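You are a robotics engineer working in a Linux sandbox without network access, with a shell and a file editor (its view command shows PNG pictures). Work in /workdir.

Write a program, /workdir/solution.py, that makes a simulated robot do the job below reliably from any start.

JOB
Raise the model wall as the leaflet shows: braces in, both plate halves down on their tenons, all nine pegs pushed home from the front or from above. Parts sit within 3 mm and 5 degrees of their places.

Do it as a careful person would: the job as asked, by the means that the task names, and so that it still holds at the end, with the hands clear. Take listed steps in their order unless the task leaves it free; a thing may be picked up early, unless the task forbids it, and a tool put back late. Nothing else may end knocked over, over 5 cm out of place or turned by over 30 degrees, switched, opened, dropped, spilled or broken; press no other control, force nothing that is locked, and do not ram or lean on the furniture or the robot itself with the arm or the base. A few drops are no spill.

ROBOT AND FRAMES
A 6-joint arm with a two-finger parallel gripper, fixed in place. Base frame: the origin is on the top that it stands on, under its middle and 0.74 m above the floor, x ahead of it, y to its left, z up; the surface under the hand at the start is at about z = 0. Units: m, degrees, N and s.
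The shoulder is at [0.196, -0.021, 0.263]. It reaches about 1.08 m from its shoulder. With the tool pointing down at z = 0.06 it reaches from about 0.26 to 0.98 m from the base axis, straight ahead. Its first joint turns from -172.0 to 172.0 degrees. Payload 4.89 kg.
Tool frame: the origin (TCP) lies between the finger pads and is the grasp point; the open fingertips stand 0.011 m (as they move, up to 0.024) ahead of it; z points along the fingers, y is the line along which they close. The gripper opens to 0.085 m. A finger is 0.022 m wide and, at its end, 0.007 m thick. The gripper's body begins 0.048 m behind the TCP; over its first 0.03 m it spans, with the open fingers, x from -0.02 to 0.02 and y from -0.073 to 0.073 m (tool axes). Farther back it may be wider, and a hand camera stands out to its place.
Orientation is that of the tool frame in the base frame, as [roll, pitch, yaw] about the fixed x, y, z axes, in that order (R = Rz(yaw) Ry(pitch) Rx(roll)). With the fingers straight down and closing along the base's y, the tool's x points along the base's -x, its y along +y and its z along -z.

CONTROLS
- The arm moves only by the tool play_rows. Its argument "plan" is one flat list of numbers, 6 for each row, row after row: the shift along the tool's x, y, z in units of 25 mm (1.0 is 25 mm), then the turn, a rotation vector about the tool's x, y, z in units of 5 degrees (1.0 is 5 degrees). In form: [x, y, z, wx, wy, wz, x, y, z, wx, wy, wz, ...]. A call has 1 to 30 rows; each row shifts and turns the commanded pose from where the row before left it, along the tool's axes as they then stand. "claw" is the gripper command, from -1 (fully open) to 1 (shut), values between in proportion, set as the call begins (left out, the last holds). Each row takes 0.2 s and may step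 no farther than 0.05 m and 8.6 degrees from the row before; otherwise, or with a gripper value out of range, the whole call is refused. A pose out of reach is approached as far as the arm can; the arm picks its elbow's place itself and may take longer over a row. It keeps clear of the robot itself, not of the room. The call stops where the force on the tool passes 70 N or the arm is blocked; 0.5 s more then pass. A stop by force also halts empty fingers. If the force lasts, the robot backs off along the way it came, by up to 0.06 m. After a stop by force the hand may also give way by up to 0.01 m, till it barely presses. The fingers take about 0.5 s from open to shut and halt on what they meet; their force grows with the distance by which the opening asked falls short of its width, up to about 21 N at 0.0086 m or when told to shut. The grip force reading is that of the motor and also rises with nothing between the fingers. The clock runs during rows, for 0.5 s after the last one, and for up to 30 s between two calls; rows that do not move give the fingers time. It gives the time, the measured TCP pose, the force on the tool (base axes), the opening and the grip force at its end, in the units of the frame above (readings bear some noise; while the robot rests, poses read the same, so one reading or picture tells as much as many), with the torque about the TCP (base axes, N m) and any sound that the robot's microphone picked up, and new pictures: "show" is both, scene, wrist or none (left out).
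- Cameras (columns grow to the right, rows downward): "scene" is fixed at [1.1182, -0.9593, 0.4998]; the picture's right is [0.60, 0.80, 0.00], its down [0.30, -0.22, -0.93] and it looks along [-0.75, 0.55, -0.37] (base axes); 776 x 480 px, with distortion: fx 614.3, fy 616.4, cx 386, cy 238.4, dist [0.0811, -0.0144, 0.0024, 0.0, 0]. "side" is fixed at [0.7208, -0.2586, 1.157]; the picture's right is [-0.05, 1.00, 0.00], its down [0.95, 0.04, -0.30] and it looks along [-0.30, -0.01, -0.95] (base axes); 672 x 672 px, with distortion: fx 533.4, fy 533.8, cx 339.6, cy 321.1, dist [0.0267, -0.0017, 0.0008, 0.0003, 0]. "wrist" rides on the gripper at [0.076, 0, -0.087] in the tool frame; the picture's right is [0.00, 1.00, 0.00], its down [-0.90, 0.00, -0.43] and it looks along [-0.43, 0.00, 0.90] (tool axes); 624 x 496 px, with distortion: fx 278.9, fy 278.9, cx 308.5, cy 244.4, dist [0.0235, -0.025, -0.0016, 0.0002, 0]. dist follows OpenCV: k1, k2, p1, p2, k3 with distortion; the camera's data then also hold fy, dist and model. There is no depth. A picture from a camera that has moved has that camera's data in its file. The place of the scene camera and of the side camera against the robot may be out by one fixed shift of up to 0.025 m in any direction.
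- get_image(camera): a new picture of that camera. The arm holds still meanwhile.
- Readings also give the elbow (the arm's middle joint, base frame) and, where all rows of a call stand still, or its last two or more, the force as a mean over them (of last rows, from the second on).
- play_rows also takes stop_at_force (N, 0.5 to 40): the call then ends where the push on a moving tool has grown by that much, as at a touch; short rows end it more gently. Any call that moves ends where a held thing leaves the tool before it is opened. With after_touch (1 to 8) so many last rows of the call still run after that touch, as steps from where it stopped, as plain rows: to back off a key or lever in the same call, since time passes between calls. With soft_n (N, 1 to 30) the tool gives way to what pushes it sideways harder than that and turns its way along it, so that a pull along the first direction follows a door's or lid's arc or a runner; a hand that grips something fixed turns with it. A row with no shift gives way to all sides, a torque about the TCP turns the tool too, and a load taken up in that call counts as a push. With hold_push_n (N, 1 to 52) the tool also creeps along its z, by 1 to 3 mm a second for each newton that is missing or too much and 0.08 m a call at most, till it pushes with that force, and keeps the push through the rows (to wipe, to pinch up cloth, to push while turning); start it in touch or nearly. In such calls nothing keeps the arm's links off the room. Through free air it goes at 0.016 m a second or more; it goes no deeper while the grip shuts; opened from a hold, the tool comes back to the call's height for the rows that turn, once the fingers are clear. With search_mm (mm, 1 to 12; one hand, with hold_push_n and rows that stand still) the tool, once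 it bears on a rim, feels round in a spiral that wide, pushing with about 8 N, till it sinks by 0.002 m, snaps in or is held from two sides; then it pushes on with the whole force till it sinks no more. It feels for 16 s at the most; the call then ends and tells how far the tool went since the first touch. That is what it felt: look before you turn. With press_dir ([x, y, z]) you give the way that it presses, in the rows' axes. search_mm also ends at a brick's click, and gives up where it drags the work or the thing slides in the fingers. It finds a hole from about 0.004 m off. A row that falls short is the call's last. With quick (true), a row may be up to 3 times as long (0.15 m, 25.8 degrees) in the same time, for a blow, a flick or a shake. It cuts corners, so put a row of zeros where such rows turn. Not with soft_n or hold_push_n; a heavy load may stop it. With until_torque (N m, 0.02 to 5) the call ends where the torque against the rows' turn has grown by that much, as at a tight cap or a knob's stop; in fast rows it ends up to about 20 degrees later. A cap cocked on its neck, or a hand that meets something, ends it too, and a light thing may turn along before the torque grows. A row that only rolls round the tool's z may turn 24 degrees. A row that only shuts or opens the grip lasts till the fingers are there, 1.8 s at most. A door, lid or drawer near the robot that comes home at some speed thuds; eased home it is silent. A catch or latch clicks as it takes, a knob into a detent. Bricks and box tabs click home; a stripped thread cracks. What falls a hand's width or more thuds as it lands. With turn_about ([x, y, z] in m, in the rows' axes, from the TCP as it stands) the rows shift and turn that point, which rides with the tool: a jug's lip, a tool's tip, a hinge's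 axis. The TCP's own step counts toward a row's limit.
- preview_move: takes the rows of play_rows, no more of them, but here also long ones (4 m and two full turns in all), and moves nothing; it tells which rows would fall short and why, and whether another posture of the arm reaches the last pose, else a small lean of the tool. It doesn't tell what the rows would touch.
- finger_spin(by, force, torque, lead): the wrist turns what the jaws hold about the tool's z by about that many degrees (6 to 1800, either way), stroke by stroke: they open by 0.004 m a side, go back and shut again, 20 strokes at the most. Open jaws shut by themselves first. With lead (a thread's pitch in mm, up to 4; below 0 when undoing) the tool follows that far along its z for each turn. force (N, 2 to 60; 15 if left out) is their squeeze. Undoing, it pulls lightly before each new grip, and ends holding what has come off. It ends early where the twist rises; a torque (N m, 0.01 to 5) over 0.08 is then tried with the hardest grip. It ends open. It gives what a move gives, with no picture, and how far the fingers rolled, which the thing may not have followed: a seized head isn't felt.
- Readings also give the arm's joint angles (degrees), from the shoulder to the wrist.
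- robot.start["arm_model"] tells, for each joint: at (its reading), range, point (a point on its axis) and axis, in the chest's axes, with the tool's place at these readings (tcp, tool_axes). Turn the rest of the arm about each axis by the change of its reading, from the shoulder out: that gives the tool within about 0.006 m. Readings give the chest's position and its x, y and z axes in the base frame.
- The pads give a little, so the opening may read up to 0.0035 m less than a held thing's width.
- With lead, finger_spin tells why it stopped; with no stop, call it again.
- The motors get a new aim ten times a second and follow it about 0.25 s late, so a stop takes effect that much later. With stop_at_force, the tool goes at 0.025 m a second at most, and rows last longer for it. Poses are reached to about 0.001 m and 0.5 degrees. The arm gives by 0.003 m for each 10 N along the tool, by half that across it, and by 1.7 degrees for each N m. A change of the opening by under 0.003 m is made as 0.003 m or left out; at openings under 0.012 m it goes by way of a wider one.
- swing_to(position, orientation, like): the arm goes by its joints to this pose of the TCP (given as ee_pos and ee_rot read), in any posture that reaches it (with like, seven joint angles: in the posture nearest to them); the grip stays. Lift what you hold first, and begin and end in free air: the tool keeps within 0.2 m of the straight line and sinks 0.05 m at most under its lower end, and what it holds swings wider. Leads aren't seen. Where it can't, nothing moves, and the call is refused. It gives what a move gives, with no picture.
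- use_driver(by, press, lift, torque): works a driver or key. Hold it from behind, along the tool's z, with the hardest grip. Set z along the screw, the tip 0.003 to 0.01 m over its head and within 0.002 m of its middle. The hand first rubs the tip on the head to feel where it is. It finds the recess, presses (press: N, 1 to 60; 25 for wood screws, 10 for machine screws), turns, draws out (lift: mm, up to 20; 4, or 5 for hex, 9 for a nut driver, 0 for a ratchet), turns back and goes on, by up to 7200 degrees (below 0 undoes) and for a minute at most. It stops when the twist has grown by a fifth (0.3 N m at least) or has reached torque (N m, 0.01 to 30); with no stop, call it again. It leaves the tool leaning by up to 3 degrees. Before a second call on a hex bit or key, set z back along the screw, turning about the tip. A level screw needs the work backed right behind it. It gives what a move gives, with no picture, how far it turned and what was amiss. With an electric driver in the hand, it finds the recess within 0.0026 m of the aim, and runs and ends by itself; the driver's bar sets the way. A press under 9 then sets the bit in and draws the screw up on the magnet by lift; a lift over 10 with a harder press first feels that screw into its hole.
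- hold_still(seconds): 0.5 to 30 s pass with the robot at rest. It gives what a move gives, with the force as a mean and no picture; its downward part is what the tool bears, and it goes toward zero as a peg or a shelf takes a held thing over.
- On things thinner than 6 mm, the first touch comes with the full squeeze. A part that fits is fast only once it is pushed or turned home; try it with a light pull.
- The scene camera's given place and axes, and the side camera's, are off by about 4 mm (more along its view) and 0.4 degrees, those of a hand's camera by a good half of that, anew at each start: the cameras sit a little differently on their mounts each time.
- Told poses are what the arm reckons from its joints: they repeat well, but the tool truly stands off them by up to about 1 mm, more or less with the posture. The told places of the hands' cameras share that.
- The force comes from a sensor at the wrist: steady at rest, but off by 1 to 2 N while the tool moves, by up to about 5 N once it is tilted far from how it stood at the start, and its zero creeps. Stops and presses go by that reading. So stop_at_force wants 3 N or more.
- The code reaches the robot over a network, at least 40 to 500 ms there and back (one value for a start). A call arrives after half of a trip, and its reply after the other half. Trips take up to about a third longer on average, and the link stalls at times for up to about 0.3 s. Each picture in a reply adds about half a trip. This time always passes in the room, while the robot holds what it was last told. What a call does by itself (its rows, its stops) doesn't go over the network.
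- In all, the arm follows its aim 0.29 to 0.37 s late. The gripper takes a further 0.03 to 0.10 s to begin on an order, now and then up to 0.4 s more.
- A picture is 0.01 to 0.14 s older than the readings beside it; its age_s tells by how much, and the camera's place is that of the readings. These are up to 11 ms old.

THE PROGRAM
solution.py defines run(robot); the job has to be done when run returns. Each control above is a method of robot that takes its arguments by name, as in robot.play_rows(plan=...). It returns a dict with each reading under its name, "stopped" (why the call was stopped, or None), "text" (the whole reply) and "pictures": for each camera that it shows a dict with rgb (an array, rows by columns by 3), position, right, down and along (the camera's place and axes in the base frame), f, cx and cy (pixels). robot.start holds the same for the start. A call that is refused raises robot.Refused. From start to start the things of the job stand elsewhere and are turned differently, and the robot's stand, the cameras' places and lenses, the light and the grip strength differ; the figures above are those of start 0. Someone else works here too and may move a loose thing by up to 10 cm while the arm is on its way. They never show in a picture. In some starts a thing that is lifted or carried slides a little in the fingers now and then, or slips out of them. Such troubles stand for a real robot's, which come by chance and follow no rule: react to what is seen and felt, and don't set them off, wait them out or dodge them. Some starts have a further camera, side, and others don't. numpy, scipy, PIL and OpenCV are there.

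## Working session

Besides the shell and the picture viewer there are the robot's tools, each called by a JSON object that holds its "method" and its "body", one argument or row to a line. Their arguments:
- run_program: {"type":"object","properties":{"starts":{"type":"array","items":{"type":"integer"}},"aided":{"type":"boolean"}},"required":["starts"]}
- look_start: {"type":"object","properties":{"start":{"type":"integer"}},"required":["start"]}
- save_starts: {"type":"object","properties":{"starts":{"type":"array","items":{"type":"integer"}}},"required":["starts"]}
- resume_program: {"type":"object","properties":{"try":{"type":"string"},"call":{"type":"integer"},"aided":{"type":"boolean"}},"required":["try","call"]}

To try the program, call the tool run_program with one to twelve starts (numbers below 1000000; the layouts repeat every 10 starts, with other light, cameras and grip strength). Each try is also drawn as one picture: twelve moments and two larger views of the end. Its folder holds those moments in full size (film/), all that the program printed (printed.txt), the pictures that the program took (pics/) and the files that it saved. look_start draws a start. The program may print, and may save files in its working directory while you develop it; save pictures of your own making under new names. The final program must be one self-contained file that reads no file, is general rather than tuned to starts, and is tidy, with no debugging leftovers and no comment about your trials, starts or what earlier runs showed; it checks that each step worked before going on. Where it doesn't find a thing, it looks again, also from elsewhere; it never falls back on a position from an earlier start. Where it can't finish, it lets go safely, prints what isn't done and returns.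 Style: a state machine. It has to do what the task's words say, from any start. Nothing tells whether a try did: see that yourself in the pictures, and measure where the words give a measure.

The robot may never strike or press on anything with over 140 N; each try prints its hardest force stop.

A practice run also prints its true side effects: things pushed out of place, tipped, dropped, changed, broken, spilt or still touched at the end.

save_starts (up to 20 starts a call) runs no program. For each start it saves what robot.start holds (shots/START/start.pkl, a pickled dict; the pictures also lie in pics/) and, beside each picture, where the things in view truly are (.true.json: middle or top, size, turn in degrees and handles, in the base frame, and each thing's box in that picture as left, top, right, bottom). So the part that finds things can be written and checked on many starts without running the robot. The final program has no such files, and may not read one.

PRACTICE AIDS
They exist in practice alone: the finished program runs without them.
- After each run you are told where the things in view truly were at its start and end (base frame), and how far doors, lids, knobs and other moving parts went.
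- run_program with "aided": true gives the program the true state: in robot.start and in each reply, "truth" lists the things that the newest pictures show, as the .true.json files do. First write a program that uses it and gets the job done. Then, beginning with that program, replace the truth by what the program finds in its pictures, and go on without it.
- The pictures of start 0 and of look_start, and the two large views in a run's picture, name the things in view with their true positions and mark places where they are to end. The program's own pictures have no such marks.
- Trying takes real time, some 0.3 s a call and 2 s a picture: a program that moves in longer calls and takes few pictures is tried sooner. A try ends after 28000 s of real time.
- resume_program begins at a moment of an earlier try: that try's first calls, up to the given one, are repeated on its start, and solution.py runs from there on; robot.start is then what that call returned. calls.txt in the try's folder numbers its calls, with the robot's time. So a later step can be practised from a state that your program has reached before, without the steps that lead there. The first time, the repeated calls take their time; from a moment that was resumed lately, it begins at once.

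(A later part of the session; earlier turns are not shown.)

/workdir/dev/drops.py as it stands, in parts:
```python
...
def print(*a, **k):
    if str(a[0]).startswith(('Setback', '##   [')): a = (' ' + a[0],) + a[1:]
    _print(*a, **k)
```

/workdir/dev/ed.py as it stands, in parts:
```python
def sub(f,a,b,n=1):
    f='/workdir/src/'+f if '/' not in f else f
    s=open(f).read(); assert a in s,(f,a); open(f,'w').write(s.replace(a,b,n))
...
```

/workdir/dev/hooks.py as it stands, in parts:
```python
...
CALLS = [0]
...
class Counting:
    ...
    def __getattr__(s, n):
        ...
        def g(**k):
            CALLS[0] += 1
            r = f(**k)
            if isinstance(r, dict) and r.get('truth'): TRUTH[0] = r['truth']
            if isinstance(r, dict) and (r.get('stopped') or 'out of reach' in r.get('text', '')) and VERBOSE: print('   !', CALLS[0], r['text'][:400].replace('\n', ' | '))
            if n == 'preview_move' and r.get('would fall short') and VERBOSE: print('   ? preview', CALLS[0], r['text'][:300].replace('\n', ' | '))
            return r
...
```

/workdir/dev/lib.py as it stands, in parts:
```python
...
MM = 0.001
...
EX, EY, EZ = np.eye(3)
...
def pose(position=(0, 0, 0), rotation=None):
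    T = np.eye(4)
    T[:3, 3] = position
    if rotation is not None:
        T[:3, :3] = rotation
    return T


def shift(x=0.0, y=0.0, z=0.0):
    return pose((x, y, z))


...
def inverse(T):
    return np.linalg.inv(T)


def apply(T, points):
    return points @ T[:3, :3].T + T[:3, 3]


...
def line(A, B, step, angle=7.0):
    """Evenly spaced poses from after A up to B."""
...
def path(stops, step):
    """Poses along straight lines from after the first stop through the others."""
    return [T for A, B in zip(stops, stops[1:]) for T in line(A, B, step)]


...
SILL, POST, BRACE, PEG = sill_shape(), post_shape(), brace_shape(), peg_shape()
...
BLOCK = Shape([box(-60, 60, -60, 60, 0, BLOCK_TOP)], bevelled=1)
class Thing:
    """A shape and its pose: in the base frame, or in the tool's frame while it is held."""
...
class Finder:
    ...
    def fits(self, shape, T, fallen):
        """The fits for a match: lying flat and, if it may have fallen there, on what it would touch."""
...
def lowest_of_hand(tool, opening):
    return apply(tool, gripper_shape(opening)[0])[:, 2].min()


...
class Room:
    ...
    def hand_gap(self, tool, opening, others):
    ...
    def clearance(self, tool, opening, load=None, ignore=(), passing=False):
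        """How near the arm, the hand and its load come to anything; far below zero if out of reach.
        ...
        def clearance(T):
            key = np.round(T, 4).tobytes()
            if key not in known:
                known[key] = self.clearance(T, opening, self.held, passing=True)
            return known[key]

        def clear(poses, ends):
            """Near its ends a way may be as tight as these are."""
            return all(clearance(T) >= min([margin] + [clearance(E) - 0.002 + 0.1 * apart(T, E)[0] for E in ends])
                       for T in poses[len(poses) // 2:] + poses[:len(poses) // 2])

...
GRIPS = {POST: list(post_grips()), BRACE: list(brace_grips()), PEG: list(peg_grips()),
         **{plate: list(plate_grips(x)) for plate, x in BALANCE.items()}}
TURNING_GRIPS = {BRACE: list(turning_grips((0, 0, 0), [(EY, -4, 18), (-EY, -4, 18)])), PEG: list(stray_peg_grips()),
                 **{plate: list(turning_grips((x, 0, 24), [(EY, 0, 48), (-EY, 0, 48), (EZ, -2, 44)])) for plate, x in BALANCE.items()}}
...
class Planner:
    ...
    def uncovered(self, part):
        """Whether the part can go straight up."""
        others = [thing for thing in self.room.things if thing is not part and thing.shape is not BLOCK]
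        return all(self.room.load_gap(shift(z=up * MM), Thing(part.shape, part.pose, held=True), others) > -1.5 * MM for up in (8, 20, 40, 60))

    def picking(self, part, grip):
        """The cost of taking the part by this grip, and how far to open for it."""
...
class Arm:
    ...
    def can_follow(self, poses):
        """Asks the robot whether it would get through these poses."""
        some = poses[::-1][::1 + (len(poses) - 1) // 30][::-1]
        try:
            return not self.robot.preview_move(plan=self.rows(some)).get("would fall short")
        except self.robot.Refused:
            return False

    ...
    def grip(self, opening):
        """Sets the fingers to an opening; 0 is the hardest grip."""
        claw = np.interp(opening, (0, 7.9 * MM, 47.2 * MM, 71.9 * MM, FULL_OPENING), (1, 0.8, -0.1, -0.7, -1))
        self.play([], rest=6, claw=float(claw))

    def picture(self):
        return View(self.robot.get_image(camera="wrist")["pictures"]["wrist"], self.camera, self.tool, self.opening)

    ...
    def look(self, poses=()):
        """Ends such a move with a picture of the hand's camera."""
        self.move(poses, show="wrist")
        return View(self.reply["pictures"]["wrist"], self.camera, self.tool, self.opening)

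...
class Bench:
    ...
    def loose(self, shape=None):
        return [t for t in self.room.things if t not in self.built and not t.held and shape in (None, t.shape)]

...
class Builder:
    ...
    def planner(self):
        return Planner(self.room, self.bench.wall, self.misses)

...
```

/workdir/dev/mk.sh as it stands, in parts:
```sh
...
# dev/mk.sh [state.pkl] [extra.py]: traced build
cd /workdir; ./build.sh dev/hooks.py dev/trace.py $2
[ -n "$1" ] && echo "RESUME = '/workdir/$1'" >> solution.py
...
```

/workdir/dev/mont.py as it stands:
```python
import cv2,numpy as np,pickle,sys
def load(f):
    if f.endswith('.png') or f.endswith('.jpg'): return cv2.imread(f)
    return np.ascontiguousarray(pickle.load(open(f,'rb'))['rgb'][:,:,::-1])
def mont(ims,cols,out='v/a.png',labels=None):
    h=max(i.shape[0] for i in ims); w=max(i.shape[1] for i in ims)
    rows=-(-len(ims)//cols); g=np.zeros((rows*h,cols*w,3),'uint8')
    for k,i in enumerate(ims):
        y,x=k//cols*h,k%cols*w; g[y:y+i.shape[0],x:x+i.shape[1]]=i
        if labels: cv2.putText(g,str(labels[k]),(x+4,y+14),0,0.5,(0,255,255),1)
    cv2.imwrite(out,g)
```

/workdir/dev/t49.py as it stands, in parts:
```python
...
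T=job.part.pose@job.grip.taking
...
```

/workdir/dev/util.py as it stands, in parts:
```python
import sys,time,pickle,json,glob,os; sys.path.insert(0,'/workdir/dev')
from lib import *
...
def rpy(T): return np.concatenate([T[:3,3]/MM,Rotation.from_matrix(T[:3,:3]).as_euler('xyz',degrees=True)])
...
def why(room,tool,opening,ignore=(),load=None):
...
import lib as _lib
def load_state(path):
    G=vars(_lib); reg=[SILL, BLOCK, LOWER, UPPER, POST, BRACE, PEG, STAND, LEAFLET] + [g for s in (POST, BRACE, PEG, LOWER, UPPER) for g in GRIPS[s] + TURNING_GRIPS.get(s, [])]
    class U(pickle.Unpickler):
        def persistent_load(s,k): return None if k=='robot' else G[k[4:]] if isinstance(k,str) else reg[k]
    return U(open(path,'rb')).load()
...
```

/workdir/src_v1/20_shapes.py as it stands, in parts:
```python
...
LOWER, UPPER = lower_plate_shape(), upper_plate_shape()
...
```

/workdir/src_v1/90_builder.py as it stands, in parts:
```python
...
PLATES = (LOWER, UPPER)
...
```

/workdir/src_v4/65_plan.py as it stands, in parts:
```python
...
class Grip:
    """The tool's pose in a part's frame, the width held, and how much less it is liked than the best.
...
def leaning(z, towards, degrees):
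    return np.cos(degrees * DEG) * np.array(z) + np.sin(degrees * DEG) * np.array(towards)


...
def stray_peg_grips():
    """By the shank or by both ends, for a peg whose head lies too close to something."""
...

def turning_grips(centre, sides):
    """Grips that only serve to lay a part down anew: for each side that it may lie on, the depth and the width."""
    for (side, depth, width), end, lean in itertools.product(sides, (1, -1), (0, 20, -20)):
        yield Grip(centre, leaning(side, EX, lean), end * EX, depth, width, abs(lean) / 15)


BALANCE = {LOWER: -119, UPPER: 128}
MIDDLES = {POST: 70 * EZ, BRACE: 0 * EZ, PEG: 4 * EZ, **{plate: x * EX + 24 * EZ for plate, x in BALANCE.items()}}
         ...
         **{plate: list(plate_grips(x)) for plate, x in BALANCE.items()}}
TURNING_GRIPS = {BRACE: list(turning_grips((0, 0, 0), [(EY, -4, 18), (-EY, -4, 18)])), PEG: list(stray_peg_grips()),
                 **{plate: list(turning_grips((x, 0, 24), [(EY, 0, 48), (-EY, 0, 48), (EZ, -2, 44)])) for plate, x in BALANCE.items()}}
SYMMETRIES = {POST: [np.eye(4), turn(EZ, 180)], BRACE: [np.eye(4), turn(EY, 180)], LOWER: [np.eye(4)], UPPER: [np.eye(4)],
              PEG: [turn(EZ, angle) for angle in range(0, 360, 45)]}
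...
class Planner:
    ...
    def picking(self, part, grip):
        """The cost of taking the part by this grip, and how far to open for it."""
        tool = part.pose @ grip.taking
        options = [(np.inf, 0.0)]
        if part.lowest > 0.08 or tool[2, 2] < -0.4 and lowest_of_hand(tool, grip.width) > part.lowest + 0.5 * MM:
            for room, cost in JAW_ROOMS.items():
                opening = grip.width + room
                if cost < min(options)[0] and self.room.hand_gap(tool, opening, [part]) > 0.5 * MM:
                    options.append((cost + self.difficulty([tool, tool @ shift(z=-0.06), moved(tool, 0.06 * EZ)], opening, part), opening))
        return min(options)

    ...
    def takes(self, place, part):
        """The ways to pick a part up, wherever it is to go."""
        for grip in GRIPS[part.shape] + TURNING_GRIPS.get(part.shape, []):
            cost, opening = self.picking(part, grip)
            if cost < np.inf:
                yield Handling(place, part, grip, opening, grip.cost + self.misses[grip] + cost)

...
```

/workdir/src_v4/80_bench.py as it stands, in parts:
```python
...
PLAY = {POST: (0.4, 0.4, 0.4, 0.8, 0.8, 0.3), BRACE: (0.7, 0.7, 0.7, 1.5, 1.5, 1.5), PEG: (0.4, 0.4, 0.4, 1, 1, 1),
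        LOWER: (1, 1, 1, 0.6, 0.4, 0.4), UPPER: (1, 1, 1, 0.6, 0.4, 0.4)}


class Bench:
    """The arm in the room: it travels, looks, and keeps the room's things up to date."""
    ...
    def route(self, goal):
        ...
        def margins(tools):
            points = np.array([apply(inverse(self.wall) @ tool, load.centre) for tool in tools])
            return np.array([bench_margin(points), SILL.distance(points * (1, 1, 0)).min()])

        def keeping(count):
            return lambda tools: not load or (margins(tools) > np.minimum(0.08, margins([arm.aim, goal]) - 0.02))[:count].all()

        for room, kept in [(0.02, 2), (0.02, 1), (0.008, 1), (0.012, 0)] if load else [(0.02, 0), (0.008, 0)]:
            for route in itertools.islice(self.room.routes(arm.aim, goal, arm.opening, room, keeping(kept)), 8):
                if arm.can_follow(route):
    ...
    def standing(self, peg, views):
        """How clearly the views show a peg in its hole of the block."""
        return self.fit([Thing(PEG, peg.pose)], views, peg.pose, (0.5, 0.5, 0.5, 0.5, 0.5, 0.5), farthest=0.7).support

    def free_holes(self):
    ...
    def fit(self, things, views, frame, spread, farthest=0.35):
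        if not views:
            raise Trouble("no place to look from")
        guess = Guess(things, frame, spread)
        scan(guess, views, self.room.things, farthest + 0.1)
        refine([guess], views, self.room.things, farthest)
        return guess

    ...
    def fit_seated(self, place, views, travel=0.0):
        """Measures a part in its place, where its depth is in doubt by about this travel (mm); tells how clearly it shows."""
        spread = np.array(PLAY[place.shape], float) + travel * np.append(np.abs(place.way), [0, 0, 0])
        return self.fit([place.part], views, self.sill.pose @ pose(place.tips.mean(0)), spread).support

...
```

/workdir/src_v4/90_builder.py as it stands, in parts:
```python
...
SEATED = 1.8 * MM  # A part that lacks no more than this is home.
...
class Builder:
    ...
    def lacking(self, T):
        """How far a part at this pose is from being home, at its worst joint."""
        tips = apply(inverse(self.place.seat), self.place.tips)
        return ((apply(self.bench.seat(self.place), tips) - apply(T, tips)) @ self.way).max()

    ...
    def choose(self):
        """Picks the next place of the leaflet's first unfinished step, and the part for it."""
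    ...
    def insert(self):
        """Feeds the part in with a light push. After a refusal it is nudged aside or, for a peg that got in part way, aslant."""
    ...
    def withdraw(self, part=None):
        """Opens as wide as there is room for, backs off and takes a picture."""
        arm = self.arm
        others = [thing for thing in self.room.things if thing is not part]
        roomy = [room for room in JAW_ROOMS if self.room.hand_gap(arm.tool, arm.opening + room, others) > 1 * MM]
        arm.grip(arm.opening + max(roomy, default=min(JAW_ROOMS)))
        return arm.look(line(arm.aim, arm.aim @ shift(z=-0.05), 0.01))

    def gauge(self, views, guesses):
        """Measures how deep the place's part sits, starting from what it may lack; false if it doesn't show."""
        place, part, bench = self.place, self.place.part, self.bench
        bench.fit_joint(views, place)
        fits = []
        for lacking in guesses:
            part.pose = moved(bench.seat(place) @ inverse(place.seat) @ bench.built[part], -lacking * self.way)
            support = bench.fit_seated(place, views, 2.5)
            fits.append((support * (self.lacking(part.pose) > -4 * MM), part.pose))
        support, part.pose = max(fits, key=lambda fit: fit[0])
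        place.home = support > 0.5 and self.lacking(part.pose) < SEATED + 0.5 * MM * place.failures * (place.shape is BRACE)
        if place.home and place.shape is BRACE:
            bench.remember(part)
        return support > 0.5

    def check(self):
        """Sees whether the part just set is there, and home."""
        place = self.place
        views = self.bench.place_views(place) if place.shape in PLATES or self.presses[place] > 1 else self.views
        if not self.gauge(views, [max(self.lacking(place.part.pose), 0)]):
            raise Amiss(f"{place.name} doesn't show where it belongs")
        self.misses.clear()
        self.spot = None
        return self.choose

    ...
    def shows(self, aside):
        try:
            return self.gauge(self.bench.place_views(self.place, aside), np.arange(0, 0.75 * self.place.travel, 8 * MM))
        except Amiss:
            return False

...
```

```bash
cd /workdir && export OMP_NUM_THREADS=1 OPENBLAS_NUM_THREADS=1 && cat dev/views.py && python3 dev/views.py 032_start65 189 190 && cat > dev/t53.py <<'EOF'
from util import *
b=load_state(sys.argv[1]); bench=b.bench; room=b.room; W=bench.wall
print('wall',np.round(rpy(W)))
for t in bench.loose():
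    print({BLOCK:'block',PEG:'peg'}.get(t.shape), np.round(rpy(inverse(W)@t.pose)), 'base',np.round(t.centre*1e3), t in bench.stocked)
part=[t for t in bench.loose(PEG) if t not in bench.stocked][0]
c=collections.Counter()
for g in GRIPS[PEG]+TURNING_GRIPS[PEG]:
    tool=part.pose@g.taking
    if tool[2,2]<-0.4 and lowest_of_hand(tool,g.width)>part.lowest+.5*MM:
        w=why(room,tool,g.width+5.5*MM,[part])
        print(np.round(inverse(W)[:3,:3]@tool[:3,2],2),np.round(inverse(W)[:3,:3]@tool[:3,1],2),g.width,w)
EOF
python3 dev/t53.py runs/032_start65/state0934.pkl | head -70
```

```text
from util import *
# python3 dev/views.py RUN n n n ...
run=sys.argv[1]; ims=[]
for n in sys.argv[2:]:
    d=pickle.load(open(f'/workdir/runs/{run}/view{int(n):03d}.pkl','rb')); im=np.ascontiguousarray(d['picture']['rgb'][:400,62:562,::-1])
    cv2.putText(im,n,(5,20),0,0.7,(0,255,255),2); ims.append(im)
while len(ims)%3: ims.append(ims[0]*0)
cv2.imwrite('/workdir/v/a.png',np.vstack([np.hstack(ims[i:i+3]) for i in range(0,len(ims),3)]))
wall [340. 113.  -0.  -0.  -0. 135.]
block [373.  70.   1.  -0.   0. -79.] base [ 27. 328.  26.] False
peg [435. 109.   7.  -0.  85. -84.] base [-53. 334.   5.] False
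[ 0.01 -0.08 -1.  ] [-0.99 -0.1   0.  ] 0.013000000000000001 ([86, 24, 148, 176, 93, -145], np.float64(-15.4), [(np.float64(-15.4), 'hand-block'), (np.float64(5.5), 'hand-brace')])
[ 0.15 -0.07 -0.99] [-0.98 -0.11 -0.14] 0.013000000000000001 ([81, 26, 153, 187, 85, -150], np.float64(-18.9), [(np.float64(-18.9), 'hand-block'), (np.float64(5.4), 'hand-brace')])
[-0.13 -0.1  -0.99] [-0.99 -0.09  0.14] 0.013000000000000001 ([91, 24, 143, 165, 99, -139], np.float64(-13.3), [(np.float64(-13.3), 'hand-block'), (np.float64(5.4), 'hand-brace')])
[ 0.27 -0.05 -0.96] [-0.96 -0.12 -0.26] 0.013000000000000001 ([75, 29, 157, 196, 78, -156], np.float64(-21.3), [(np.float64(-21.3), 'hand-block'), (np.float64(5.3), 'hand-brace')])
[-0.25 -0.11 -0.96] [-0.96 -0.08  0.26] 0.013000000000000001 ([95, 24, 138, 155, 104, -135], np.float64(-11.8), [(np.float64(-11.8), 'hand-block'), (np.float64(5.3), 'hand-brace')])
[ 0.03 -0.34 -0.94] [-0.99 -0.1   0.  ] 0.013000000000000001 ([94, 33, 152, 199, 103, -139], np.float64(-15.0), [(np.float64(-15.0), 'hand-block'), (np.float64(3.9), 'hand-brace')])
[ 0.17 -0.32 -0.93] [-0.98 -0.15 -0.13] 0.013000000000000001 ([88, 38, 157, 215, 95, -145], np.float64(-18.0), [(np.float64(-18.0), 'hand-block'), (np.float64(3.9), 'hand-brace')])
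[-0.1  -0.35 -0.93] [-0.99 -0.06  0.13] 0.013000000000000001 ([99, 29, 147, 184, 110, -132], np.float64(-13.2), [(np.float64(-13.2), 'hand-block'), (np.float64(3.9), 'hand-brace')])
[ 0.29 -0.3  -0.91] [-0.95 -0.19 -0.24] 0.013000000000000001 ([81, 45, 160, 230, 87, -151], np.float64(-50.7), [(np.float64(-21.3), 'hand-block'), (np.float64(-16.9), 'self')])
[-0.22 -0.35 -0.91] [-0.97 -0.01  0.24] 0.013000000000000001 ([102, 28, 142, 171, 115, -126], np.float64(-11.5), [(np.float64(-11.5), 'hand-block'), (np.float64(3.9), 'hand-brace')])
[-0.02  0.18 -0.98] [-0.99 -0.1   0.  ] 0.013000000000000001 ([80, 21, 141, 154, 85, -151], np.float64(-15.8), [(np.float64(-15.8), 'hand-block'), (np.float64(-10.3), 'arm-upper')])
[ 0.12  0.19 -0.97] [-0.99 -0.08 -0.14] 0.013000000000000001 ([75, 21, 146, 161, 79, -156], np.float64(-19.1), [(np.float64(-19.1), 'hand-block'), (np.float64(-3.8), 'arm-upper')])
[-0.16  0.16 -0.97] [-0.98 -0.13  0.14] 0.013000000000000001 ([85, 22, 137, 146, 91, -146], np.float64(-12.9), [(np.float64(-12.9), 'hand-block'), (np.float64(7.0), 'hand-brace')])
[ 0.24  0.2  -0.95] [-0.97 -0.05 -0.25] 0.013000000000000001 ([70, 21, 150, 167, 73, -160], np.float64(-21.2), [(np.float64(-21.2), 'hand-block'), (np.float64(6.9), 'hand-brace')])
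[-0.28  0.14 -0.95] [-0.96 -0.15  0.26] 0.013000000000000001 ([89, 24, 132, 139, 96, -142], np.float64(-11.2), [(np.float64(-11.2), 'hand-block'), (np.float64(6.9), 'hand-brace')])
[-0.04  0.42 -0.9 ] [-0.99 -0.1   0.  ] 0.013000000000000001 ([76, 24, 133, 134, 80, -157], np.float64(-16.3), [(np.float64(-16.3), 'hand-block'), (np.float64(-14.9), 'arm-upper')])
[ 0.09  0.44 -0.9 ] [-0.99 -0.04 -0.13] 0.013000000000000001 ([71, 23, 137, 139, 74, -161], np.float64(-33.6), [(np.float64(-33.6), 'arm-upper'), (np.float64(-20.5), 'hand-block')])
[-0.18  0.41 -0.9 ] [-0.98 -0.16  0.13] 0.013000000000000001 ([80, 26, 129, 128, 85, -153], np.float64(-12.6), [(np.float64(-12.6), 'hand-block'), (np.float64(7.0), 'hand-brace')])
[ 0.21  0.44 -0.87] [-0.97  0.01 -0.23] 0.013000000000000001 ([66, 22, 141, 143, 69, -165], np.float64(-39.6), [(np.float64(-39.6), 'arm-upper'), (np.float64(-22.4), 'hand-block')])
[-0.3   0.38 -0.87] [-0.95 -0.21  0.23] 0.013000000000000001 ([84, 28, 124, 123, 89, -150], np.float64(-10.5), [(np.float64(-10.5), 'hand-block'), (np.float64(7.0), 'hand-brace')])
[ 0.46  0.23 -0.86] [-0.84 -0.2  -0.5 ] 0.013000000000000001 ([59, 26, 155, 174, 60, 177], -1000.0, [(np.float64(-23.8), 'hand-block'), (np.float64(-5.2), 'arm-upper')])
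[ 0.36  0.46 -0.81] [-0.82 -0.26 -0.51] 0.013000000000000001 ([60, 24, 144, 145, 62, 166], np.float64(-43.4), [(np.float64(-43.4), 'arm-upper'), (np.float64(-24.9), 'hand-block')])
[-0.49  0.13 -0.86] [ 0.87 -0.02 -0.5 ] 0.013000000000000001 ([94, 29, 123, 124, 103, 56], np.float64(-8.0), [(np.float64(-8.0), 'hand-block'), (np.float64(3.7), 'hand-brace')])
[-0.45  0.37 -0.81] [ 0.85 -0.08 -0.51] 0.013000000000000001 ([88, 32, 118, 114, 94, 55], np.float64(-7.9), [(np.float64(-7.9), 'hand-block'), (np.float64(3.9), 'hand-brace')])
[ 0.01 -0.08 -1.  ] [ 0.99  0.1  -0.  ] 0.013000000000000001 ([86, 24, 148, 176, 93, 35], np.float64(-15.4), [(np.float64(-15.4), 'hand-block'), (np.float64(5.5), 'hand-brace')])
[-0.13 -0.1  -0.99] [ 0.99  0.09 -0.14] 0.013000000000000001 ([91, 24, 143, 165, 99, 41], np.float64(-13.3), [(np.float64(-13.3), 'hand-block'), (np.float64(5.4), 'hand-brace')])
[ 0.15 -0.07 -0.99] [0.98 0.11 0.14] 0.013000000000000001 ([81, 26, 153, 187, 85, 30], np.float64(-18.9), [(np.float64(-18.9), 'hand-block'), (np.float64(5.4), 'hand-brace')])
[-0.25 -0.11 -0.96] [ 0.96  0.08 -0.26] 0.013000000000000001 ([95, 24, 138, 155, 104, 45], np.float64(-11.8), [(np.float64(-11.8), 'hand-block'), (np.float64(5.3), 'hand-brace')])
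[ 0.27 -0.05 -0.96] [0.96 0.12 0.26] 0.013000000000000001 ([75, 29, 157, 196, 78, 24], np.float64(-21.3), [(np.float64(-21.3), 'hand-block'), (np.float64(5.3), 'hand-brace')])
[ 0.03 -0.34 -0.94] [ 0.99  0.1  -0.  ] 0.013000000000000001 ([94, 33, 152, 199, 103, 41], np.float64(-15.0), [(np.float64(-15.0), 'hand-block'), (np.float64(3.9), 'hand-brace')])
[-0.1  -0.35 -0.93] [ 0.99  0.06 -0.13] 0.013000000000000001 ([99, 29, 147, 184, 110, 48], np.float64(-13.2), [(np.float64(-13.2), 'hand-block'), (np.float64(3.9), 'hand-brace')])
[ 0.17 -0.32 -0.93] [0.98 0.15 0.13] 0.013000000000000001 ([88, 38, 157, 215, 95, 35], np.float64(-18.0), [(np.float64(-18.0), 'hand-block'), (np.float64(3.9), 'hand-brace')])
[-0.22 -0.35 -0.91] [ 0.97  0.01 -0.24] 0.013000000000000001 ([102, 28, 142, 171, 115, 54], np.float64(-11.5), [(np.float64(-11.5), 'hand-block'), (np.float64(3.9), 'hand-brace')])
[ 0.29 -0.3  -0.91] [0.95 0.19 0.24] 0.013000000000000001 ([81, 45, 160, 230, 87, 29], np.float64(-50.7), [(np.float64(-21.3), 'hand-block'), (np.float64(-16.9), 'self')])
[-0.02  0.18 -0.98] [ 0.99  0.1  -0.  ] 0.013000000000000001 ([80, 21, 141, 154, 85, 29], np.float64(-15.8), [(np.float64(-15.8), 'hand-block'), (np.float64(-10.3), 'arm-upper')])
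[-0.16  0.16 -0.97] [ 0.98  0.13 -0.14] 0.013000000000000001 ([85, 22, 137, 146, 91, 34], np.float64(-12.9), [(np.float64(-12.9), 'hand-block'), (np.float64(7.0), 'hand-brace')])
[ 0.12  0.19 -0.97] [0.99 0.08 0.14] 0.013000000000000001 ([75, 21, 146, 161, 79, 24], np.float64(-19.1), [(np.float64(-19.1), 'hand-block'), (np.float64(-3.8), 'arm-upper')])
[-0.28  0.14 -0.95] [ 0.96  0.15 -0.26] 0.013000000000000001 ([89, 24, 132, 139, 96, 38], np.float64(-11.2), [(np.float64(-11.2), 'hand-block'), (np.float64(6.9), 'hand-brace')])
[ 0.24  0.2  -0.95] [0.97 0.05 0.25] 0.013000000000000001 ([70, 21, 150, 167, 73, 20], np.float64(-21.2), [(np.float64(-21.2), 'hand-block'), (np.float64(6.9), 'hand-brace')])
[-0.04  0.42 -0.9 ] [ 0.99  0.1  -0.  ] 0.013000000000000001 ([76, 24, 133, 134, 80, 23], np.float64(-16.3), [(np.float64(-16.3), 'hand-block'), (np.float64(-14.9), 'arm-upper')])
[-0.18  0.41 -0.9 ] [ 0.98  0.16 -0.13] 0.013000000000000001 ([80, 26, 129, 128, 85, 27], np.float64(-12.6), [(np.float64(-12.6), 'hand-block'), (np.float64(7.0), 'hand-brace')])
[ 0.09  0.44 -0.9 ] [0.99 0.04 0.13] 0.013000000000000001 ([71, 23, 137, 139, 74, 19], np.float64(-33.6), [(np.float64(-33.6), 'arm-upper'), (np.float64(-20.5), 'hand-block')])
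[-0.3   0.38 -0.87] [ 0.95  0.21 -0.23] 0.013000000000000001 ([84, 28, 124, 123, 89, 30], np.float64(-10.5), [(np.float64(-10.5), 'hand-block'), (np.float64(7.0), 'hand-brace')])
[ 0.21  0.44 -0.87] [ 0.97 -0.01  0.23] 0.013000000000000001 ([66, 22, 141, 143, 69, 15], np.float64(-39.6), [(np.float64(-39.6), 'arm-upper'), (np.float64(-22.4), 'hand-block')])
[ 0.46  0.23 -0.86] [0.84 0.2  0.5 ] 0.013000000000000001 ([59, 26, 155, 174, 60, -3], np.float64(-23.8), [(np.float64(-23.8), 'hand-block'), (np.float64(-5.2), 'arm-upper')])
[ 0.36  0.46 -0.81] [0.82 0.26 0.51] 0.013000000000000001 ([60, 24, 144, 145, 62, -14], np.float64(-43.4), [(np.float64(-43.4), 'arm-upper'), (np.float64(-24.9), 'hand-block')])
[-0.49  0.13 -0.86] [-0.87  0.02  0.5 ] 0.013000000000000001 ([94, 29, 123, 124, 103, -124], np.float64(-8.0), [(np.float64(-8.0), 'hand-block'), (np.float64(3.7), 'hand-brace')])
[-0.45  0.37 -0.81] [-0.85  0.08  0.51] 0.013000000000000001 ([88, 32, 118, 114, 94, -125], np.float64(-7.9), [(np.float64(-7.9), 'hand-block'), (np.float64(3.9), 'hand-brace')])
[-0.  0. -1.] [-0.99 -0.1   0.  ] 0.0066 ([87, 22, 149, 171, 90, -144], np.float64(-10.8), [(np.float64(-10.8), 'hand-block'), (np.float64(4.7), 'hand-brace')])
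[ 0.03 -0.25 -0.97] [-0.99 -0.1   0.  ] 0.0066 ([95, 29, 153, 193, 100, -136], np.float64(-9.1), [(np.float64(-9.1), 'hand-block'), (np.float64(4.8), 'hand-brace')])
[-0.03  0.26 -0.96] [-0.99 -0.1   0.  ] 0.0066 ([81, 21, 142, 150, 83, -151], np.float64(-11.9), [(np.float64(-11.9), 'hand-block'), (np.float64(-7.8), 'arm-upper')])
[ 0.05 -0.49 -0.87] [-0.99 -0.1   0.  ] 0.0066 ([106, 41, 154, 213, 114, -129], np.float64(-7.9), [(np.float64(-7.9), 'hand-block'), (np.float64(4.7), 'hand-brace')])
[-0.05  0.5  -0.86] [-0.99 -0.1   0.  ] 0.0066 ([76, 25, 133, 131, 78, -158], np.float64(-16.7), [(np.float64(-16.7), 'arm-upper'), (np.float64(-16.4), 'hand-block')])
[ 0.01 -0.08 -1.  ] [ 0.1  -0.99  0.08] 0.062 ([89, 25, 150, 179, 93, 128], np.float64(-4.9), [(np.float64(-4.9), 'hand-block'), (np.float64(5.0), 'hand-brace')])
[ 0.27 -0.05 -0.96] [ 0.1  -0.99  0.08] 0.062 ([77, 32, 159, 202, 79, 117], np.float64(-12.1), [(np.float64(-12.1), 'hand-block'), (np.float64(2.4), 'self')])
[-0.25 -0.11 -0.96] [ 0.1  -0.99  0.08] 0.062 ([97, 25, 140, 157, 104, 138], np.float64(-3.7), [(np.float64(-3.7), 'hand-block'), (np.float64(5.0), 'hand-brace')])
[ 0.01 -0.08 -1.  ] [ 0.1  -0.99  0.08] 0.062 ([90, 25, 149, 178, 93, 129], np.float64(-1.9), [(np.float64(-1.9), 'hand-block'), (np.float64(5.0), 'hand-brace')])
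[ 0.27 -0.05 -0.96] [ 0.1  -0.99  0.08] 0.062 ([78, 32, 158, 201, 79, 118], np.float64(-7.4), [(np.float64(-7.4), 'hand-block'), (np.float64(5.0), 'hand-brace')])
[-0.25 -0.11 -0.96] [ 0.1  -0.99  0.08] 0.062 ([98, 25, 139, 156, 104, 138], np.float64(2.2), [(np.float64(2.2), 'hand-block'), (np.float64(5.0), 'hand-brace')])
[ 0.01 -0.08 -1.  ] [ 0.1  -0.99  0.08] 0.062 ([88, 25, 151, 180, 93, 127], np.float64(-10.9), [(np.float64(-10.9), 'hand-block'), (np.float64(5.0), 'hand-brace')])
[ 0.27 -0.05 -0.96] [ 0.1  -0.99  0.08] 0.062 ([76, 32, 159, 202, 78, 115], np.float64(-16.7), [(np.float64(-16.7), 'hand-block'), (np.float64(-3.1), 'self')])
[-0.25 -0.11 -0.96] [ 0.1  -0.99  0.08] 0.062 ([96, 24, 141, 158, 104, 137], np.float64(-9.7), [(np.float64(-9.7), 'hand-block'), (np.float64(5.0), 'hand-brace')])
[-0.  0. -1.] [ 0.99  0.1  -0.  ] 0.0066 ([87, 22, 149, 171, 90, 36], np.float64(-10.8), [(np.float64(-10.8), 'hand-block'), (np.float64(4.7), 'hand-brace')])
[ 0.03 -0.25 -0.97] [ 0.99  0.1  -0.  ] 0.0066 ([95, 29, 153, 193, 100, 44], np.float64(-9.1), [(np.float64(-9.1), 'hand-block'), (np.float64(4.8), 'hand-brace')])
[-0.03  0.26 -0.96] [ 0.99  0.1  -0.  ] 0.0066 ([81, 21, 142, 150, 83, 29], np.float64(-11.9), [(np.float64(-11.9), 'hand-block'), (np.float64(-7.8), 'arm-upper')])
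[ 0.05 -0.49 -0.87] [ 0.99  0.1  -0.  ] 0.0066 ([106, 41, 154, 213, 114, 51], np.float64(-7.9), [(np.float64(-7.9), 'hand-block'), (np.float64(4.7), 'hand-brace')])
[-0.05  0.5  -0.86] [ 0.99  0.1  -0.  ] 0.0066 ([76, 25, 133, 131, 78, 22], np.float64(-16.7), [(np.float64(-16.7), 'arm-upper'), (np.float64(-16.4), 'hand-block')])
```

View /workdir/v/a.png

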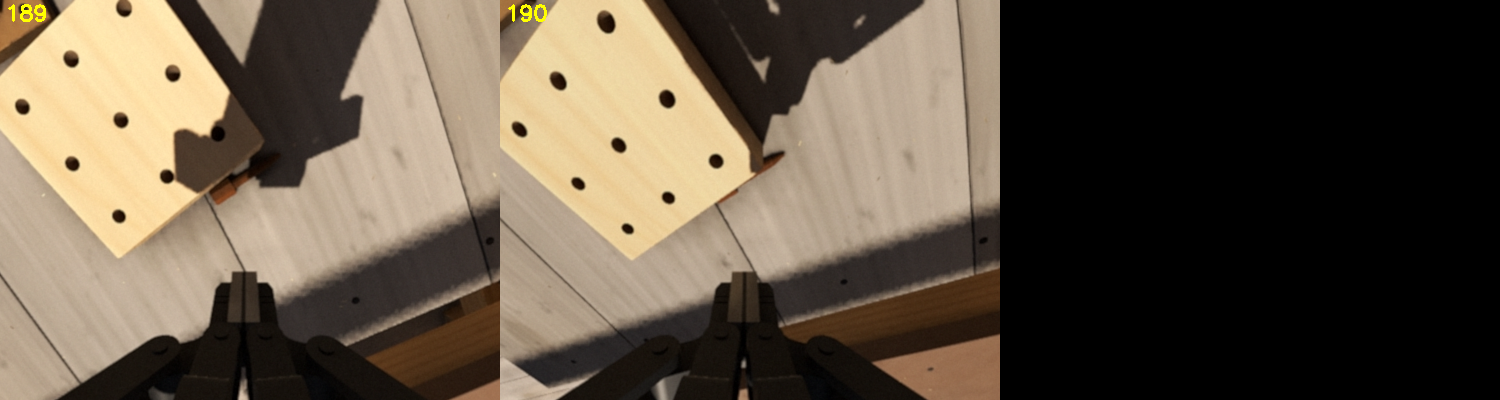

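```bash
cd /workdir && cat dev/ed.py && cat > /tmp/e1.py <<'EOF'
import sys; sys.path.insert(0,'/workdir/dev')
from ed import *
B='src/90_builder.py'; P='src/65_plan.py'; N='src/80_bench.py'
sub(B,'''        """Opens as wide as there is room for, backs off and takes a picture."""
''','''        """Opens as wide as there is room for, backs off (aslant, if the arm can't go straight) and takes a picture."""
''')
sub(B,'''        return arm.look(line(arm.aim, arm.aim @ shift(z=-0.05), 0.01))
''','''        for distance, slant in itertools.product((0.05, 0.03), (0, 25, -25, 50, -50)):
            poses = line(arm.aim, arm.aim @ pose(-distance * leaning(EZ, EX, slant)), 0.01)
            if (not slant or self.room.clearance(poses[-1], arm.opening) > 0) and arm.can_follow(poses):
                return arm.look(poses)
        return arm.look()
''')
sub(B,'''            support = bench.fit_seated(place, views, 2.5)
            fits.append((support * (self.lacking(part.pose) > -4 * MM), part.pose))
        support, part.pose = max(fits, key=lambda fit: fit[0])
''','''            support = bench.fit_seated(place, views, 2.5) * (self.lacking(part.pose) > -4 * MM)
            expected = place.home and self.lacking(part.pose) < 2 * SEATED
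            fits.append((support + 0.15 * (expected and support > 0.5), support, part.pose))
        _, support, part.pose = max(fits, key=lambda fit: fit[0])
''')
sub(B,'''        if not self.gauge(views, [max(self.lacking(place.part.pose), 0)]):
''','''        if not self.gauge(views, [max(self.lacking(place.part.pose), 0)]) and not self.shows(0):
''')
sub(P,'''def turning_grips(centre, sides):
    """Grips that only serve to lay a part down anew: for each side that it may lie on, the depth and the width."""
    for (side, depth, width), end, lean in itertools.product(sides, (1, -1), (0, 20, -20)):
        yield Grip(centre, leaning(side, EX, lean), end * EX, depth, width, abs(lean) / 15)
''','''def turning_grips(shape, length, sides):
    """Grips that only serve to lay a part down anew: for each side that it may lie on, the depth and the width."""
    for (side, depth, width), end, lean, along in itertools.product(sides, (1, -1), (0, 20, -20), (0, 25, -25)[:1 if shape is BRACE else 3]):
        yield Grip(MIDDLES[shape] + along * length, leaning(side, length, lean), end * length, depth, width, (abs(lean) + abs(along)) / 15)
''')
sub(P,'''TURNING_GRIPS = {BRACE: list(turning_grips((0, 0, 0), [(EY, -4, 18), (-EY, -4, 18)])), PEG: list(stray_peg_grips()),
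                 **{plate: list(turning_grips((x, 0, 24), [(EY, 0, 48), (-EY, 0, 48), (EZ, -2, 44)])) for plate, x in BALANCE.items()}}
''','''TURNING_GRIPS = {POST: list(turning_grips(POST, EZ, [(EX, 0, 44), (-EX, 0, 44), (EY, 0, 40), (-EY, 0, 40)])),
                 BRACE: list(turning_grips(BRACE, EX, [(EY, -4, 18), (-EY, -4, 18)])), PEG: list(stray_peg_grips()),
                 **{plate: list(turning_grips(plate, EX, [(EY, 0, 48), (-EY, 0, 48), (EZ, -2, 44)])) for plate in PLATES}}
''')
sub(P,'''        options = [(np.inf, 0.0)]
        if part.lowest > 0.08 or tool[2, 2] < -0.4 and lowest_of_hand(tool, grip.width) > part.lowest + 0.5 * MM:
''','''        options = [(np.inf, 0.0)]
        upright = tool[2, 2] < -0.4 and (part.shape is not PEG or abs(tool[2, 1]) < 0.3)
        if part.lowest > 0.08 or upright and lowest_of_hand(tool, grip.width) > part.lowest + 0.5 * MM:
''')
sub(P,"GRIPS[part.shape] + TURNING_GRIPS.get(part.shape, [])","GRIPS[part.shape] + TURNING_GRIPS[part.shape]")
sub(N,'''        return self.fit([Thing(PEG, peg.pose)], views, peg.pose, (0.5, 0.5, 0.5, 0.5, 0.5, 0.5), farthest=0.7).support
''','''        guess = self.fit([Thing(PEG, peg.pose)], views, peg.pose, (0.5, 0.5, 0.5, 0.5, 0.5, 0.5), farthest=0.7)
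        return guess.support * min(guess.samples / 70, 1)
''')
sub(N,'''        def keeping(count):
            return lambda tools: not load or (margins(tools) > np.minimum(0.08, margins([arm.aim, goal]) - 0.02))[:count].all()

        for room, kept in [(0.02, 2), (0.02, 1), (0.008, 1), (0.012, 0)] if load else [(0.02, 0), (0.008, 0)]:
''','''        def keeping(wanted):
            return lambda tools: not load or (margins(tools) > np.minimum(wanted, margins([arm.aim, goal]) - 0.02)).all()

        for room, *kept in CARRYING if load else [(0.02,), (0.008,)]:
''')
sub(N,'''        LOWER: (1, 1, 1, 0.6, 0.4, 0.4), UPPER: (1, 1, 1, 0.6, 0.4, 0.4)}
''','''        LOWER: (1, 1, 1, 0.6, 0.4, 0.4), UPPER: (1, 1, 1, 0.6, 0.4, 0.4)}
# From the best to the least, what a load keeps from anything, from the bench's edges, and from the wall seen from above.
CARRYING = [(0.02, 0.15, 0.08), (0.02, 0.08, 0.08), (0.02, 0.08, -1), (0.008, 0.08, -1), (0.012, -1, -1)]
''')
sub('dev/hooks.py',"print('   !', CALLS[0], r['text'][:400].replace('\\n', ' | '))","print('   !', CALLS[0], repr(r.get('stopped'))[:200], r['text'][:130].replace('\\n', ' | '), '...', r['text'][-200:].replace('\\n', ' | '))")
EOF
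python3 /tmp/e1.py && ./build.sh && grep -n "^PLATES" src/*.py; cat dev/t49.py; export OMP_NUM_THREADS=1 OPENBLAS_NUM_THREADS=1; sed -i 's/def load_state(path):/def load_state(path):\n    import warnings/' dev/util.py; cat > dev/t54.py <<'EOF'
from util import *
for f in sys.argv[1:]:
    b=load_state(f); b.misses.clear(); W=b.bench.wall; t0=time.time(); s=b.choose(); j=b.job
    print(f,s.__name__,j and (np.round(rpy(inverse(W)@j.part.pose)),round(j.cost,1),j.berth is not None and np.round(rpy(inverse(W)@j.berth))),'%.0fs'%(time.time()-t0))
    if j: T=inverse(W)@j.part.pose@j.grip.taking; print('   z',np.round(T[:3,2],2),'y',np.round(T[:3,1],2),j.grip.width,j.opening)
EOF
python3 dev/t54.py runs/032_start63/state0141.pkl runs/032_start66/state0807.pkl runs/032_start65/state0934.pkl runs/032_start65/state0816.pkl
```

```text
def sub(f,a,b,n=1):
    f='/workdir/src/'+f if '/' not in f else f
    s=open(f).read(); assert a in s,(f,a); open(f,'w').write(s.replace(a,b,n))
def between(f,a,b,new):
    f='/workdir/src/'+f if '/' not in f else f
    s=open(f).read(); i=s.index(a); j=s.index(b,i) if b else len(s); open(f,'w').write(s[:i]+new+s[j:])
src/20_shapes.py:166:PLATES = LOWER, UPPER = lower_plate_shape(), upper_plate_shape()
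from util import *
b=load_state(sys.argv[1]); bench=b.bench; room=b.room; W=bench.wall; arm=b.arm
b.squared=True
arm.can_follow=lambda poses:True
nxt=b.choose(); job=b.job; print(nxt.__name__,job.place.name,np.round(rpy(inverse(W)@job.part.pose)),job.cost)
def go(goal,name):
    t0=time.time(); r=bench.route(goal)
    if r is None: print(name,'NONE %.1fs'%(time.time()-t0),why(room,arm.aim,arm.opening,load=room.held),why(room,goal,arm.opening,load=room.held))
    else: print(name,len(r),'%.1fs'%(time.time()-t0),[np.round(apply(inverse(W),T[:3,3])*1e3).astype(int).tolist() for T in r[::4]])
    arm.aim=goal
arm.opening=job.opening
T=job.part.pose@job.grip.taking
go(T@shift(z=-.06),'approach')
part=job.part; part.pose=inverse(job.symmetry@job.grip.pose); part.held=True; room.held=part; arm.opening=job.grip.width; arm.aim=moved(T,.06*EZ)
go(job.place.stations(W@job.place.seat@inverse(part.pose),W)[0],'carry')
runs/032_start63/state0141.pkl shove None 1s
runs/032_start66/state0807.pkl approach (array([180., -70.,   7.,   2.,  85.,  10.]), np.float64(17.6), array([ -93., -211.,    6.,   -0.,   85.,  -60.])) 9s
   z [ 0.01  0.51 -0.86] y [0.99 0.12 0.09] 0.062 0.076
runs/032_start65/state0934.pkl shove None 51s
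runs/032_start65/state0816.pkl approach (array([ 393., -133.,    6.,   -0.,   85.,  -76.]), np.float64(5.7), array([ 341.,   23.,   72.,   -0.,   -0., -169.])) 2s
   z [-0.1   0.41 -0.9 ] y [ 0.97  0.24 -0.  ] 0.013000000000000001 0.027000000000000003
```

```bash
cd /workdir && export OMP_NUM_THREADS=1 OPENBLAS_NUM_THREADS=1; cat > dev/t55.py <<'EOF'
from util import *
b=load_state(sys.argv[1]); bench=b.bench; room=b.room; W=bench.wall; b.misses.clear()
print('wall',np.round(rpy(W)),[p.name for p in b.places if p.home])
shape={'post':POST,'peg':PEG,'brace':BRACE}[sys.argv[2]]
for part in bench.loose(shape):
  if part in bench.stocked: continue
  print(np.round(rpy(inverse(W)@part.pose)),np.round(apply(inverse(W),part.centre)*1e3),'low',part.lowest, b.planner.uncovered(part))
  R=[]
  for g in GRIPS[shape]+TURNING_GRIPS[shape]:
    tool=part.pose@g.taking
    if tool[2,2]<-0.4 and lowest_of_hand(tool,g.width)>part.lowest+.5*MM and (shape is not PEG or abs(tool[2,1])<.3):
        w=why(room,tool,g.width+5.5*MM,[part])
        if w!='no ik': R.append((w[1],np.round(inverse(W)[:3,:3]@tool[:3,2],2),np.round(inverse(W)[:3,:3]@tool[:3,1],2),round(g.width,4),w[0],[(float(a),b) for a,b in w[2]],round(room.hand_gap(tool,g.width+5.5*MM,[part])*1e3,1),b.planner.picking(part,g)[0]))
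  for r in sorted(R,key=lambda r:-r[0])[:int(sys.argv[3])]: print(*r)
EOF
python3 dev/t55.py runs/032_start63/state0141.pkl post 12; python3 dev/t55.py runs/032_start66/state0807.pkl peg 12
```

```text
wall [ 320. -260.   -0.   -0.    0.   90.] ['the left post', 'the right post']
[  -5.   46.   51. -172.   77.  -49.] [-42. 103.  35.] low -0.0017774790474960334 True
-7.5 [-0.04  0.12 -0.99] [0.84 0.55 0.03] 0.044 [-76, 14, 148, 163, 97, -109] [(-7.5, 'arm-leaflet'), (26.7, 'hand-sill')] 2.7 inf
-7.5 [-0.04  0.12 -0.99] [-0.84 -0.55 -0.03] 0.044 [-76, 14, 148, 163, 97, 71] [(-7.5, 'arm-leaflet'), (26.7, 'hand-sill')] 2.7 inf
-22.8 [-0.04  0.12 -0.99] [0.84 0.55 0.03] 0.044 [-80, 16, 149, 165, 97, -113] [(-22.8, 'arm-leaflet'), (17.1, 'hand-leaflet')] 2.7 inf
-22.8 [-0.04  0.12 -0.99] [-0.84 -0.55 -0.03] 0.044 [-80, 16, 149, 165, 97, 67] [(-22.8, 'arm-leaflet'), (17.1, 'hand-leaflet')] 2.7 inf
-29.1 [-0.04  0.12 -0.99] [0.84 0.55 0.03] 0.044 [-84, 17, 149, 168, 97, -117] [(-29.1, 'arm-leaflet'), (-3.9, 'hand-leaflet')] 2.7 inf
-29.1 [-0.04  0.12 -0.99] [-0.84 -0.55 -0.03] 0.044 [-84, 17, 149, 168, 97, 63] [(-29.1, 'arm-leaflet'), (-3.9, 'hand-leaflet')] 2.7 inf
-42.3 [ 0.15 -0.17 -0.97] [0.84 0.55 0.03] 0.044 [-90, 12, 147, 150, 80, -124] [(-42.3, 'arm-leaflet'), (-3.2, 'hand-leaflet')] 2.7 inf
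-42.3 [ 0.15 -0.17 -0.97] [-0.84 -0.55 -0.03] 0.044 [-90, 12, 147, 150, 80, 56] [(-42.3, 'arm-leaflet'), (19.0, 'self')] 2.7 inf
-47.6 [ 0.15 -0.17 -0.97] [0.84 0.55 0.03] 0.044 [-94, 13, 146, 151, 81, -127] [(-47.6, 'arm-leaflet'), (-24.2, 'hand-leaflet')] 2.7 inf
-47.6 [ 0.15 -0.17 -0.97] [-0.84 -0.55 -0.03] 0.044 [-94, 13, 146, 151, 81, 53] [(-47.6, 'arm-leaflet'), (1.3, 'hand-stand')] 2.7 inf
-53.7 [ 0.15 -0.17 -0.97] [0.84 0.55 0.03] 0.044 [-97, 15, 145, 151, 81, -131] [(-53.7, 'arm-leaflet'), (-45.2, 'hand-leaflet')] 2.7 inf
-53.7 [ 0.15 -0.17 -0.97] [-0.84 -0.55 -0.03] 0.044 [-97, 15, 145, 151, 81, 49] [(-53.7, 'arm-leaflet'), (-15.4, 'hand-leaflet')] 2.7 inf
wall [ 320. -260.   -0.   -0.    0.   90.] ['the left post', 'the middle post', 'the right post', 'brace 1', 'brace 2', 'brace 3', 'brace 4', 'the lower plate half', 'the upper plate half', 'peg 1', 'peg 2', 'peg 3', 'peg 4', 'peg 5', 'peg 6', 'peg 7']
[180. -70.   7.   2.  85.  10.] [167. -72.   5.] low 0.0 True
1.4 [ 0.01  0.51 -0.86] [0.99 0.12 0.09] 0.062 [-28, 28, 127, 128, 103, -34] [(1.4, 'arm-upper'), (6.3, 'hand-block')] 3.2 0.8310685146095917
1.4 [ 0.01  0.51 -0.86] [-0.99 -0.12 -0.09] 0.062 [-28, 28, 127, 128, 103, 146] [(1.4, 'arm-upper'), (6.3, 'hand-block')] 3.2 0.8597972530646132
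-9.7 [ 0.26  0.04 -0.97] [ 0.13 -0.99 -0.  ] 0.0066 [-47, 21, 143, 152, 81, 35] [(-9.7, 'arm-upper'), (-4.1, 'arm-peg')] 2.7 inf
-9.7 [ 0.26  0.04 -0.97] [-0.13  0.99  0.  ] 0.0066 [-47, 21, 143, 152, 81, -145] [(-9.7, 'arm-upper'), (-4.1, 'arm-peg')] 2.7 inf
-12.8 [ 0.34  0.05 -0.94] [ 0.13 -0.99 -0.  ] 0.013 [-46, 21, 144, 149, 78, 35] [(-12.8, 'arm-upper'), (-1.7, 'hand-sill')] 2.7 inf
-12.8 [ 0.34  0.05 -0.94] [-0.13  0.99  0.  ] 0.013 [-46, 21, 144, 149, 78, -145] [(-12.8, 'arm-upper'), (-1.7, 'hand-sill')] 2.7 inf
-16.6 [ 0.08  0.01 -1.  ] [ 0.13 -0.99 -0.  ] 0.013 [-38, 21, 149, 166, 87, 44] [(-16.6, 'arm-upper'), (-2.1, 'hand-sill')] 2.7 inf
-16.6 [ 0.08  0.01 -1.  ] [-0.13  0.99  0.  ] 0.013 [-38, 21, 149, 166, 87, -136] [(-16.6, 'arm-upper'), (-2.1, 'hand-sill')] 2.7 inf
-17.9 [ 0.49  0.07 -0.87] [ 0.13 -0.99 -0.  ] 0.0066 [-52, 24, 136, 134, 75, 27] [(-17.9, 'arm-peg'), (-14.1, 'arm-upper')] 2.7 inf
-17.9 [ 0.49  0.07 -0.87] [-0.13  0.99  0.  ] 0.0066 [-52, 24, 136, 134, 75, -153] [(-17.9, 'arm-peg'), (-14.1, 'arm-upper')] 2.7 inf
-20.1 [-0.42 -0.05 -0.91] [ 0.13 -0.99 -0.  ] 0.013 [-18, 33, 153, 197, 113, 63] [(-20.1, 'arm-upper'), (-17.6, 'hand-post')] 2.7 inf
-20.1 [-0.42 -0.05 -0.91] [-0.13  0.99  0.  ] 0.013 [-18, 33, 153, 197, 113, -117] [(-20.1, 'arm-upper'), (-17.6, 'hand-post')] 2.7 inf
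[ 249. -113.    6.   -3.   85. -177.] [ 262. -112.    5.] low 0.0 True
6.3 [-0.12  0.49 -0.86] [-0.99 -0.09  0.08] 0.062 [-12, 30, 123, 125, 103, 167] [(6.3, 'hand-block'), (6.3, 'hand-brace')] 3.2 1.3427835057993245
6.3 [-0.12  0.49 -0.86] [ 0.99  0.09 -0.08] 0.062 [-12, 30, 123, 125, 103, -13] [(6.3, 'hand-block'), (6.3, 'hand-brace')] 3.2 0.0
-1.3 [ 0.38  0.3  -0.87] [-0.2   0.95  0.24] 0.013 [-31, 26, 127, 126, 80, -133] [(-1.3, 'arm-upper'), (1.6, 'arm-peg')] 0.8 inf
-1.3 [ 0.38  0.3  -0.87] [ 0.2  -0.95 -0.24] 0.013 [-31, 26, 127, 126, 80, 47] [(-1.3, 'arm-upper'), (1.6, 'arm-peg')] 0.8 inf
-2.0 [-0.11  0.25 -0.96] [-0.99 -0.09  0.08] 0.062 [-14, 26, 133, 146, 99, 163] [(-2.0, 'arm-upper'), (5.0, 'hand-block')] 3.2 inf
-2.0 [-0.11  0.25 -0.96] [ 0.99  0.09 -0.08] 0.062 [-14, 26, 133, 146, 99, -17] [(-2.0, 'arm-upper'), (5.0, 'hand-block')] 3.2 inf
-3.6 [ 0.15  0.28 -0.95] [-0.14  0.96  0.26] 0.013 [-25, 24, 131, 137, 89, -121] [(-3.6, 'arm-upper'), (6.9, 'hand-block')] 1.7 inf
-3.6 [ 0.15  0.28 -0.95] [ 0.14 -0.96 -0.26] 0.013 [-25, 24, 131, 137, 89, 59] [(-3.6, 'arm-upper'), (6.9, 'hand-block')] 1.7 inf
-5.6 [-0.3  -0.29 -0.91] [-0.18  0.95 -0.24] 0.013 [-15, 38, 154, 214, 102, -116] [(-5.6, 'arm-upper'), (3.9, 'hand-block')] 1.5 inf
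-5.6 [-0.35  0.23 -0.91] [-0.    0.97  0.25] 0.013 [-8, 27, 134, 150, 112, -99] [(-5.6, 'arm-upper'), (3.9, 'hand-block')] 1.5 inf
-5.6 [-0.35  0.23 -0.91] [ 0.   -0.97 -0.25] 0.013 [-8, 27, 134, 150, 112, 81] [(-5.6, 'arm-upper'), (3.9, 'hand-block')] 1.5 inf
-5.6 [-0.3  -0.29 -0.91] [ 0.18 -0.95  0.24] 0.013 [-15, 38, 154, 214, 102, 64] [(-5.6, 'arm-upper'), (3.9, 'hand-block')] 1.5 inf
```

```bash
cd /workdir && export OMP_NUM_THREADS=1 OPENBLAS_NUM_THREADS=1; python3 - <<'EOF'
import json,glob,pickle,numpy as np
for s in range(10):
    fs=glob.glob(f'shots/{s}/pics/*.true.json'); seen={}
    for f in fs:
        d=json.load(open(f)); L=d if isinstance(d,list) else d.get('things',d)
        for t in L:
            if isinstance(t,dict) and 'name' in t and not any(k in t['name'] for k in ('post','brace','peg','plate')): seen[t['name']]={k:v for k,v in t.items() if k not in('name','box')}
    print(s,seen)
EOF
```

```text
0 {}
1 {}
2 {}
3 {}
4 {}
5 {}
6 {}
7 {}
8 {}
9 {}
```

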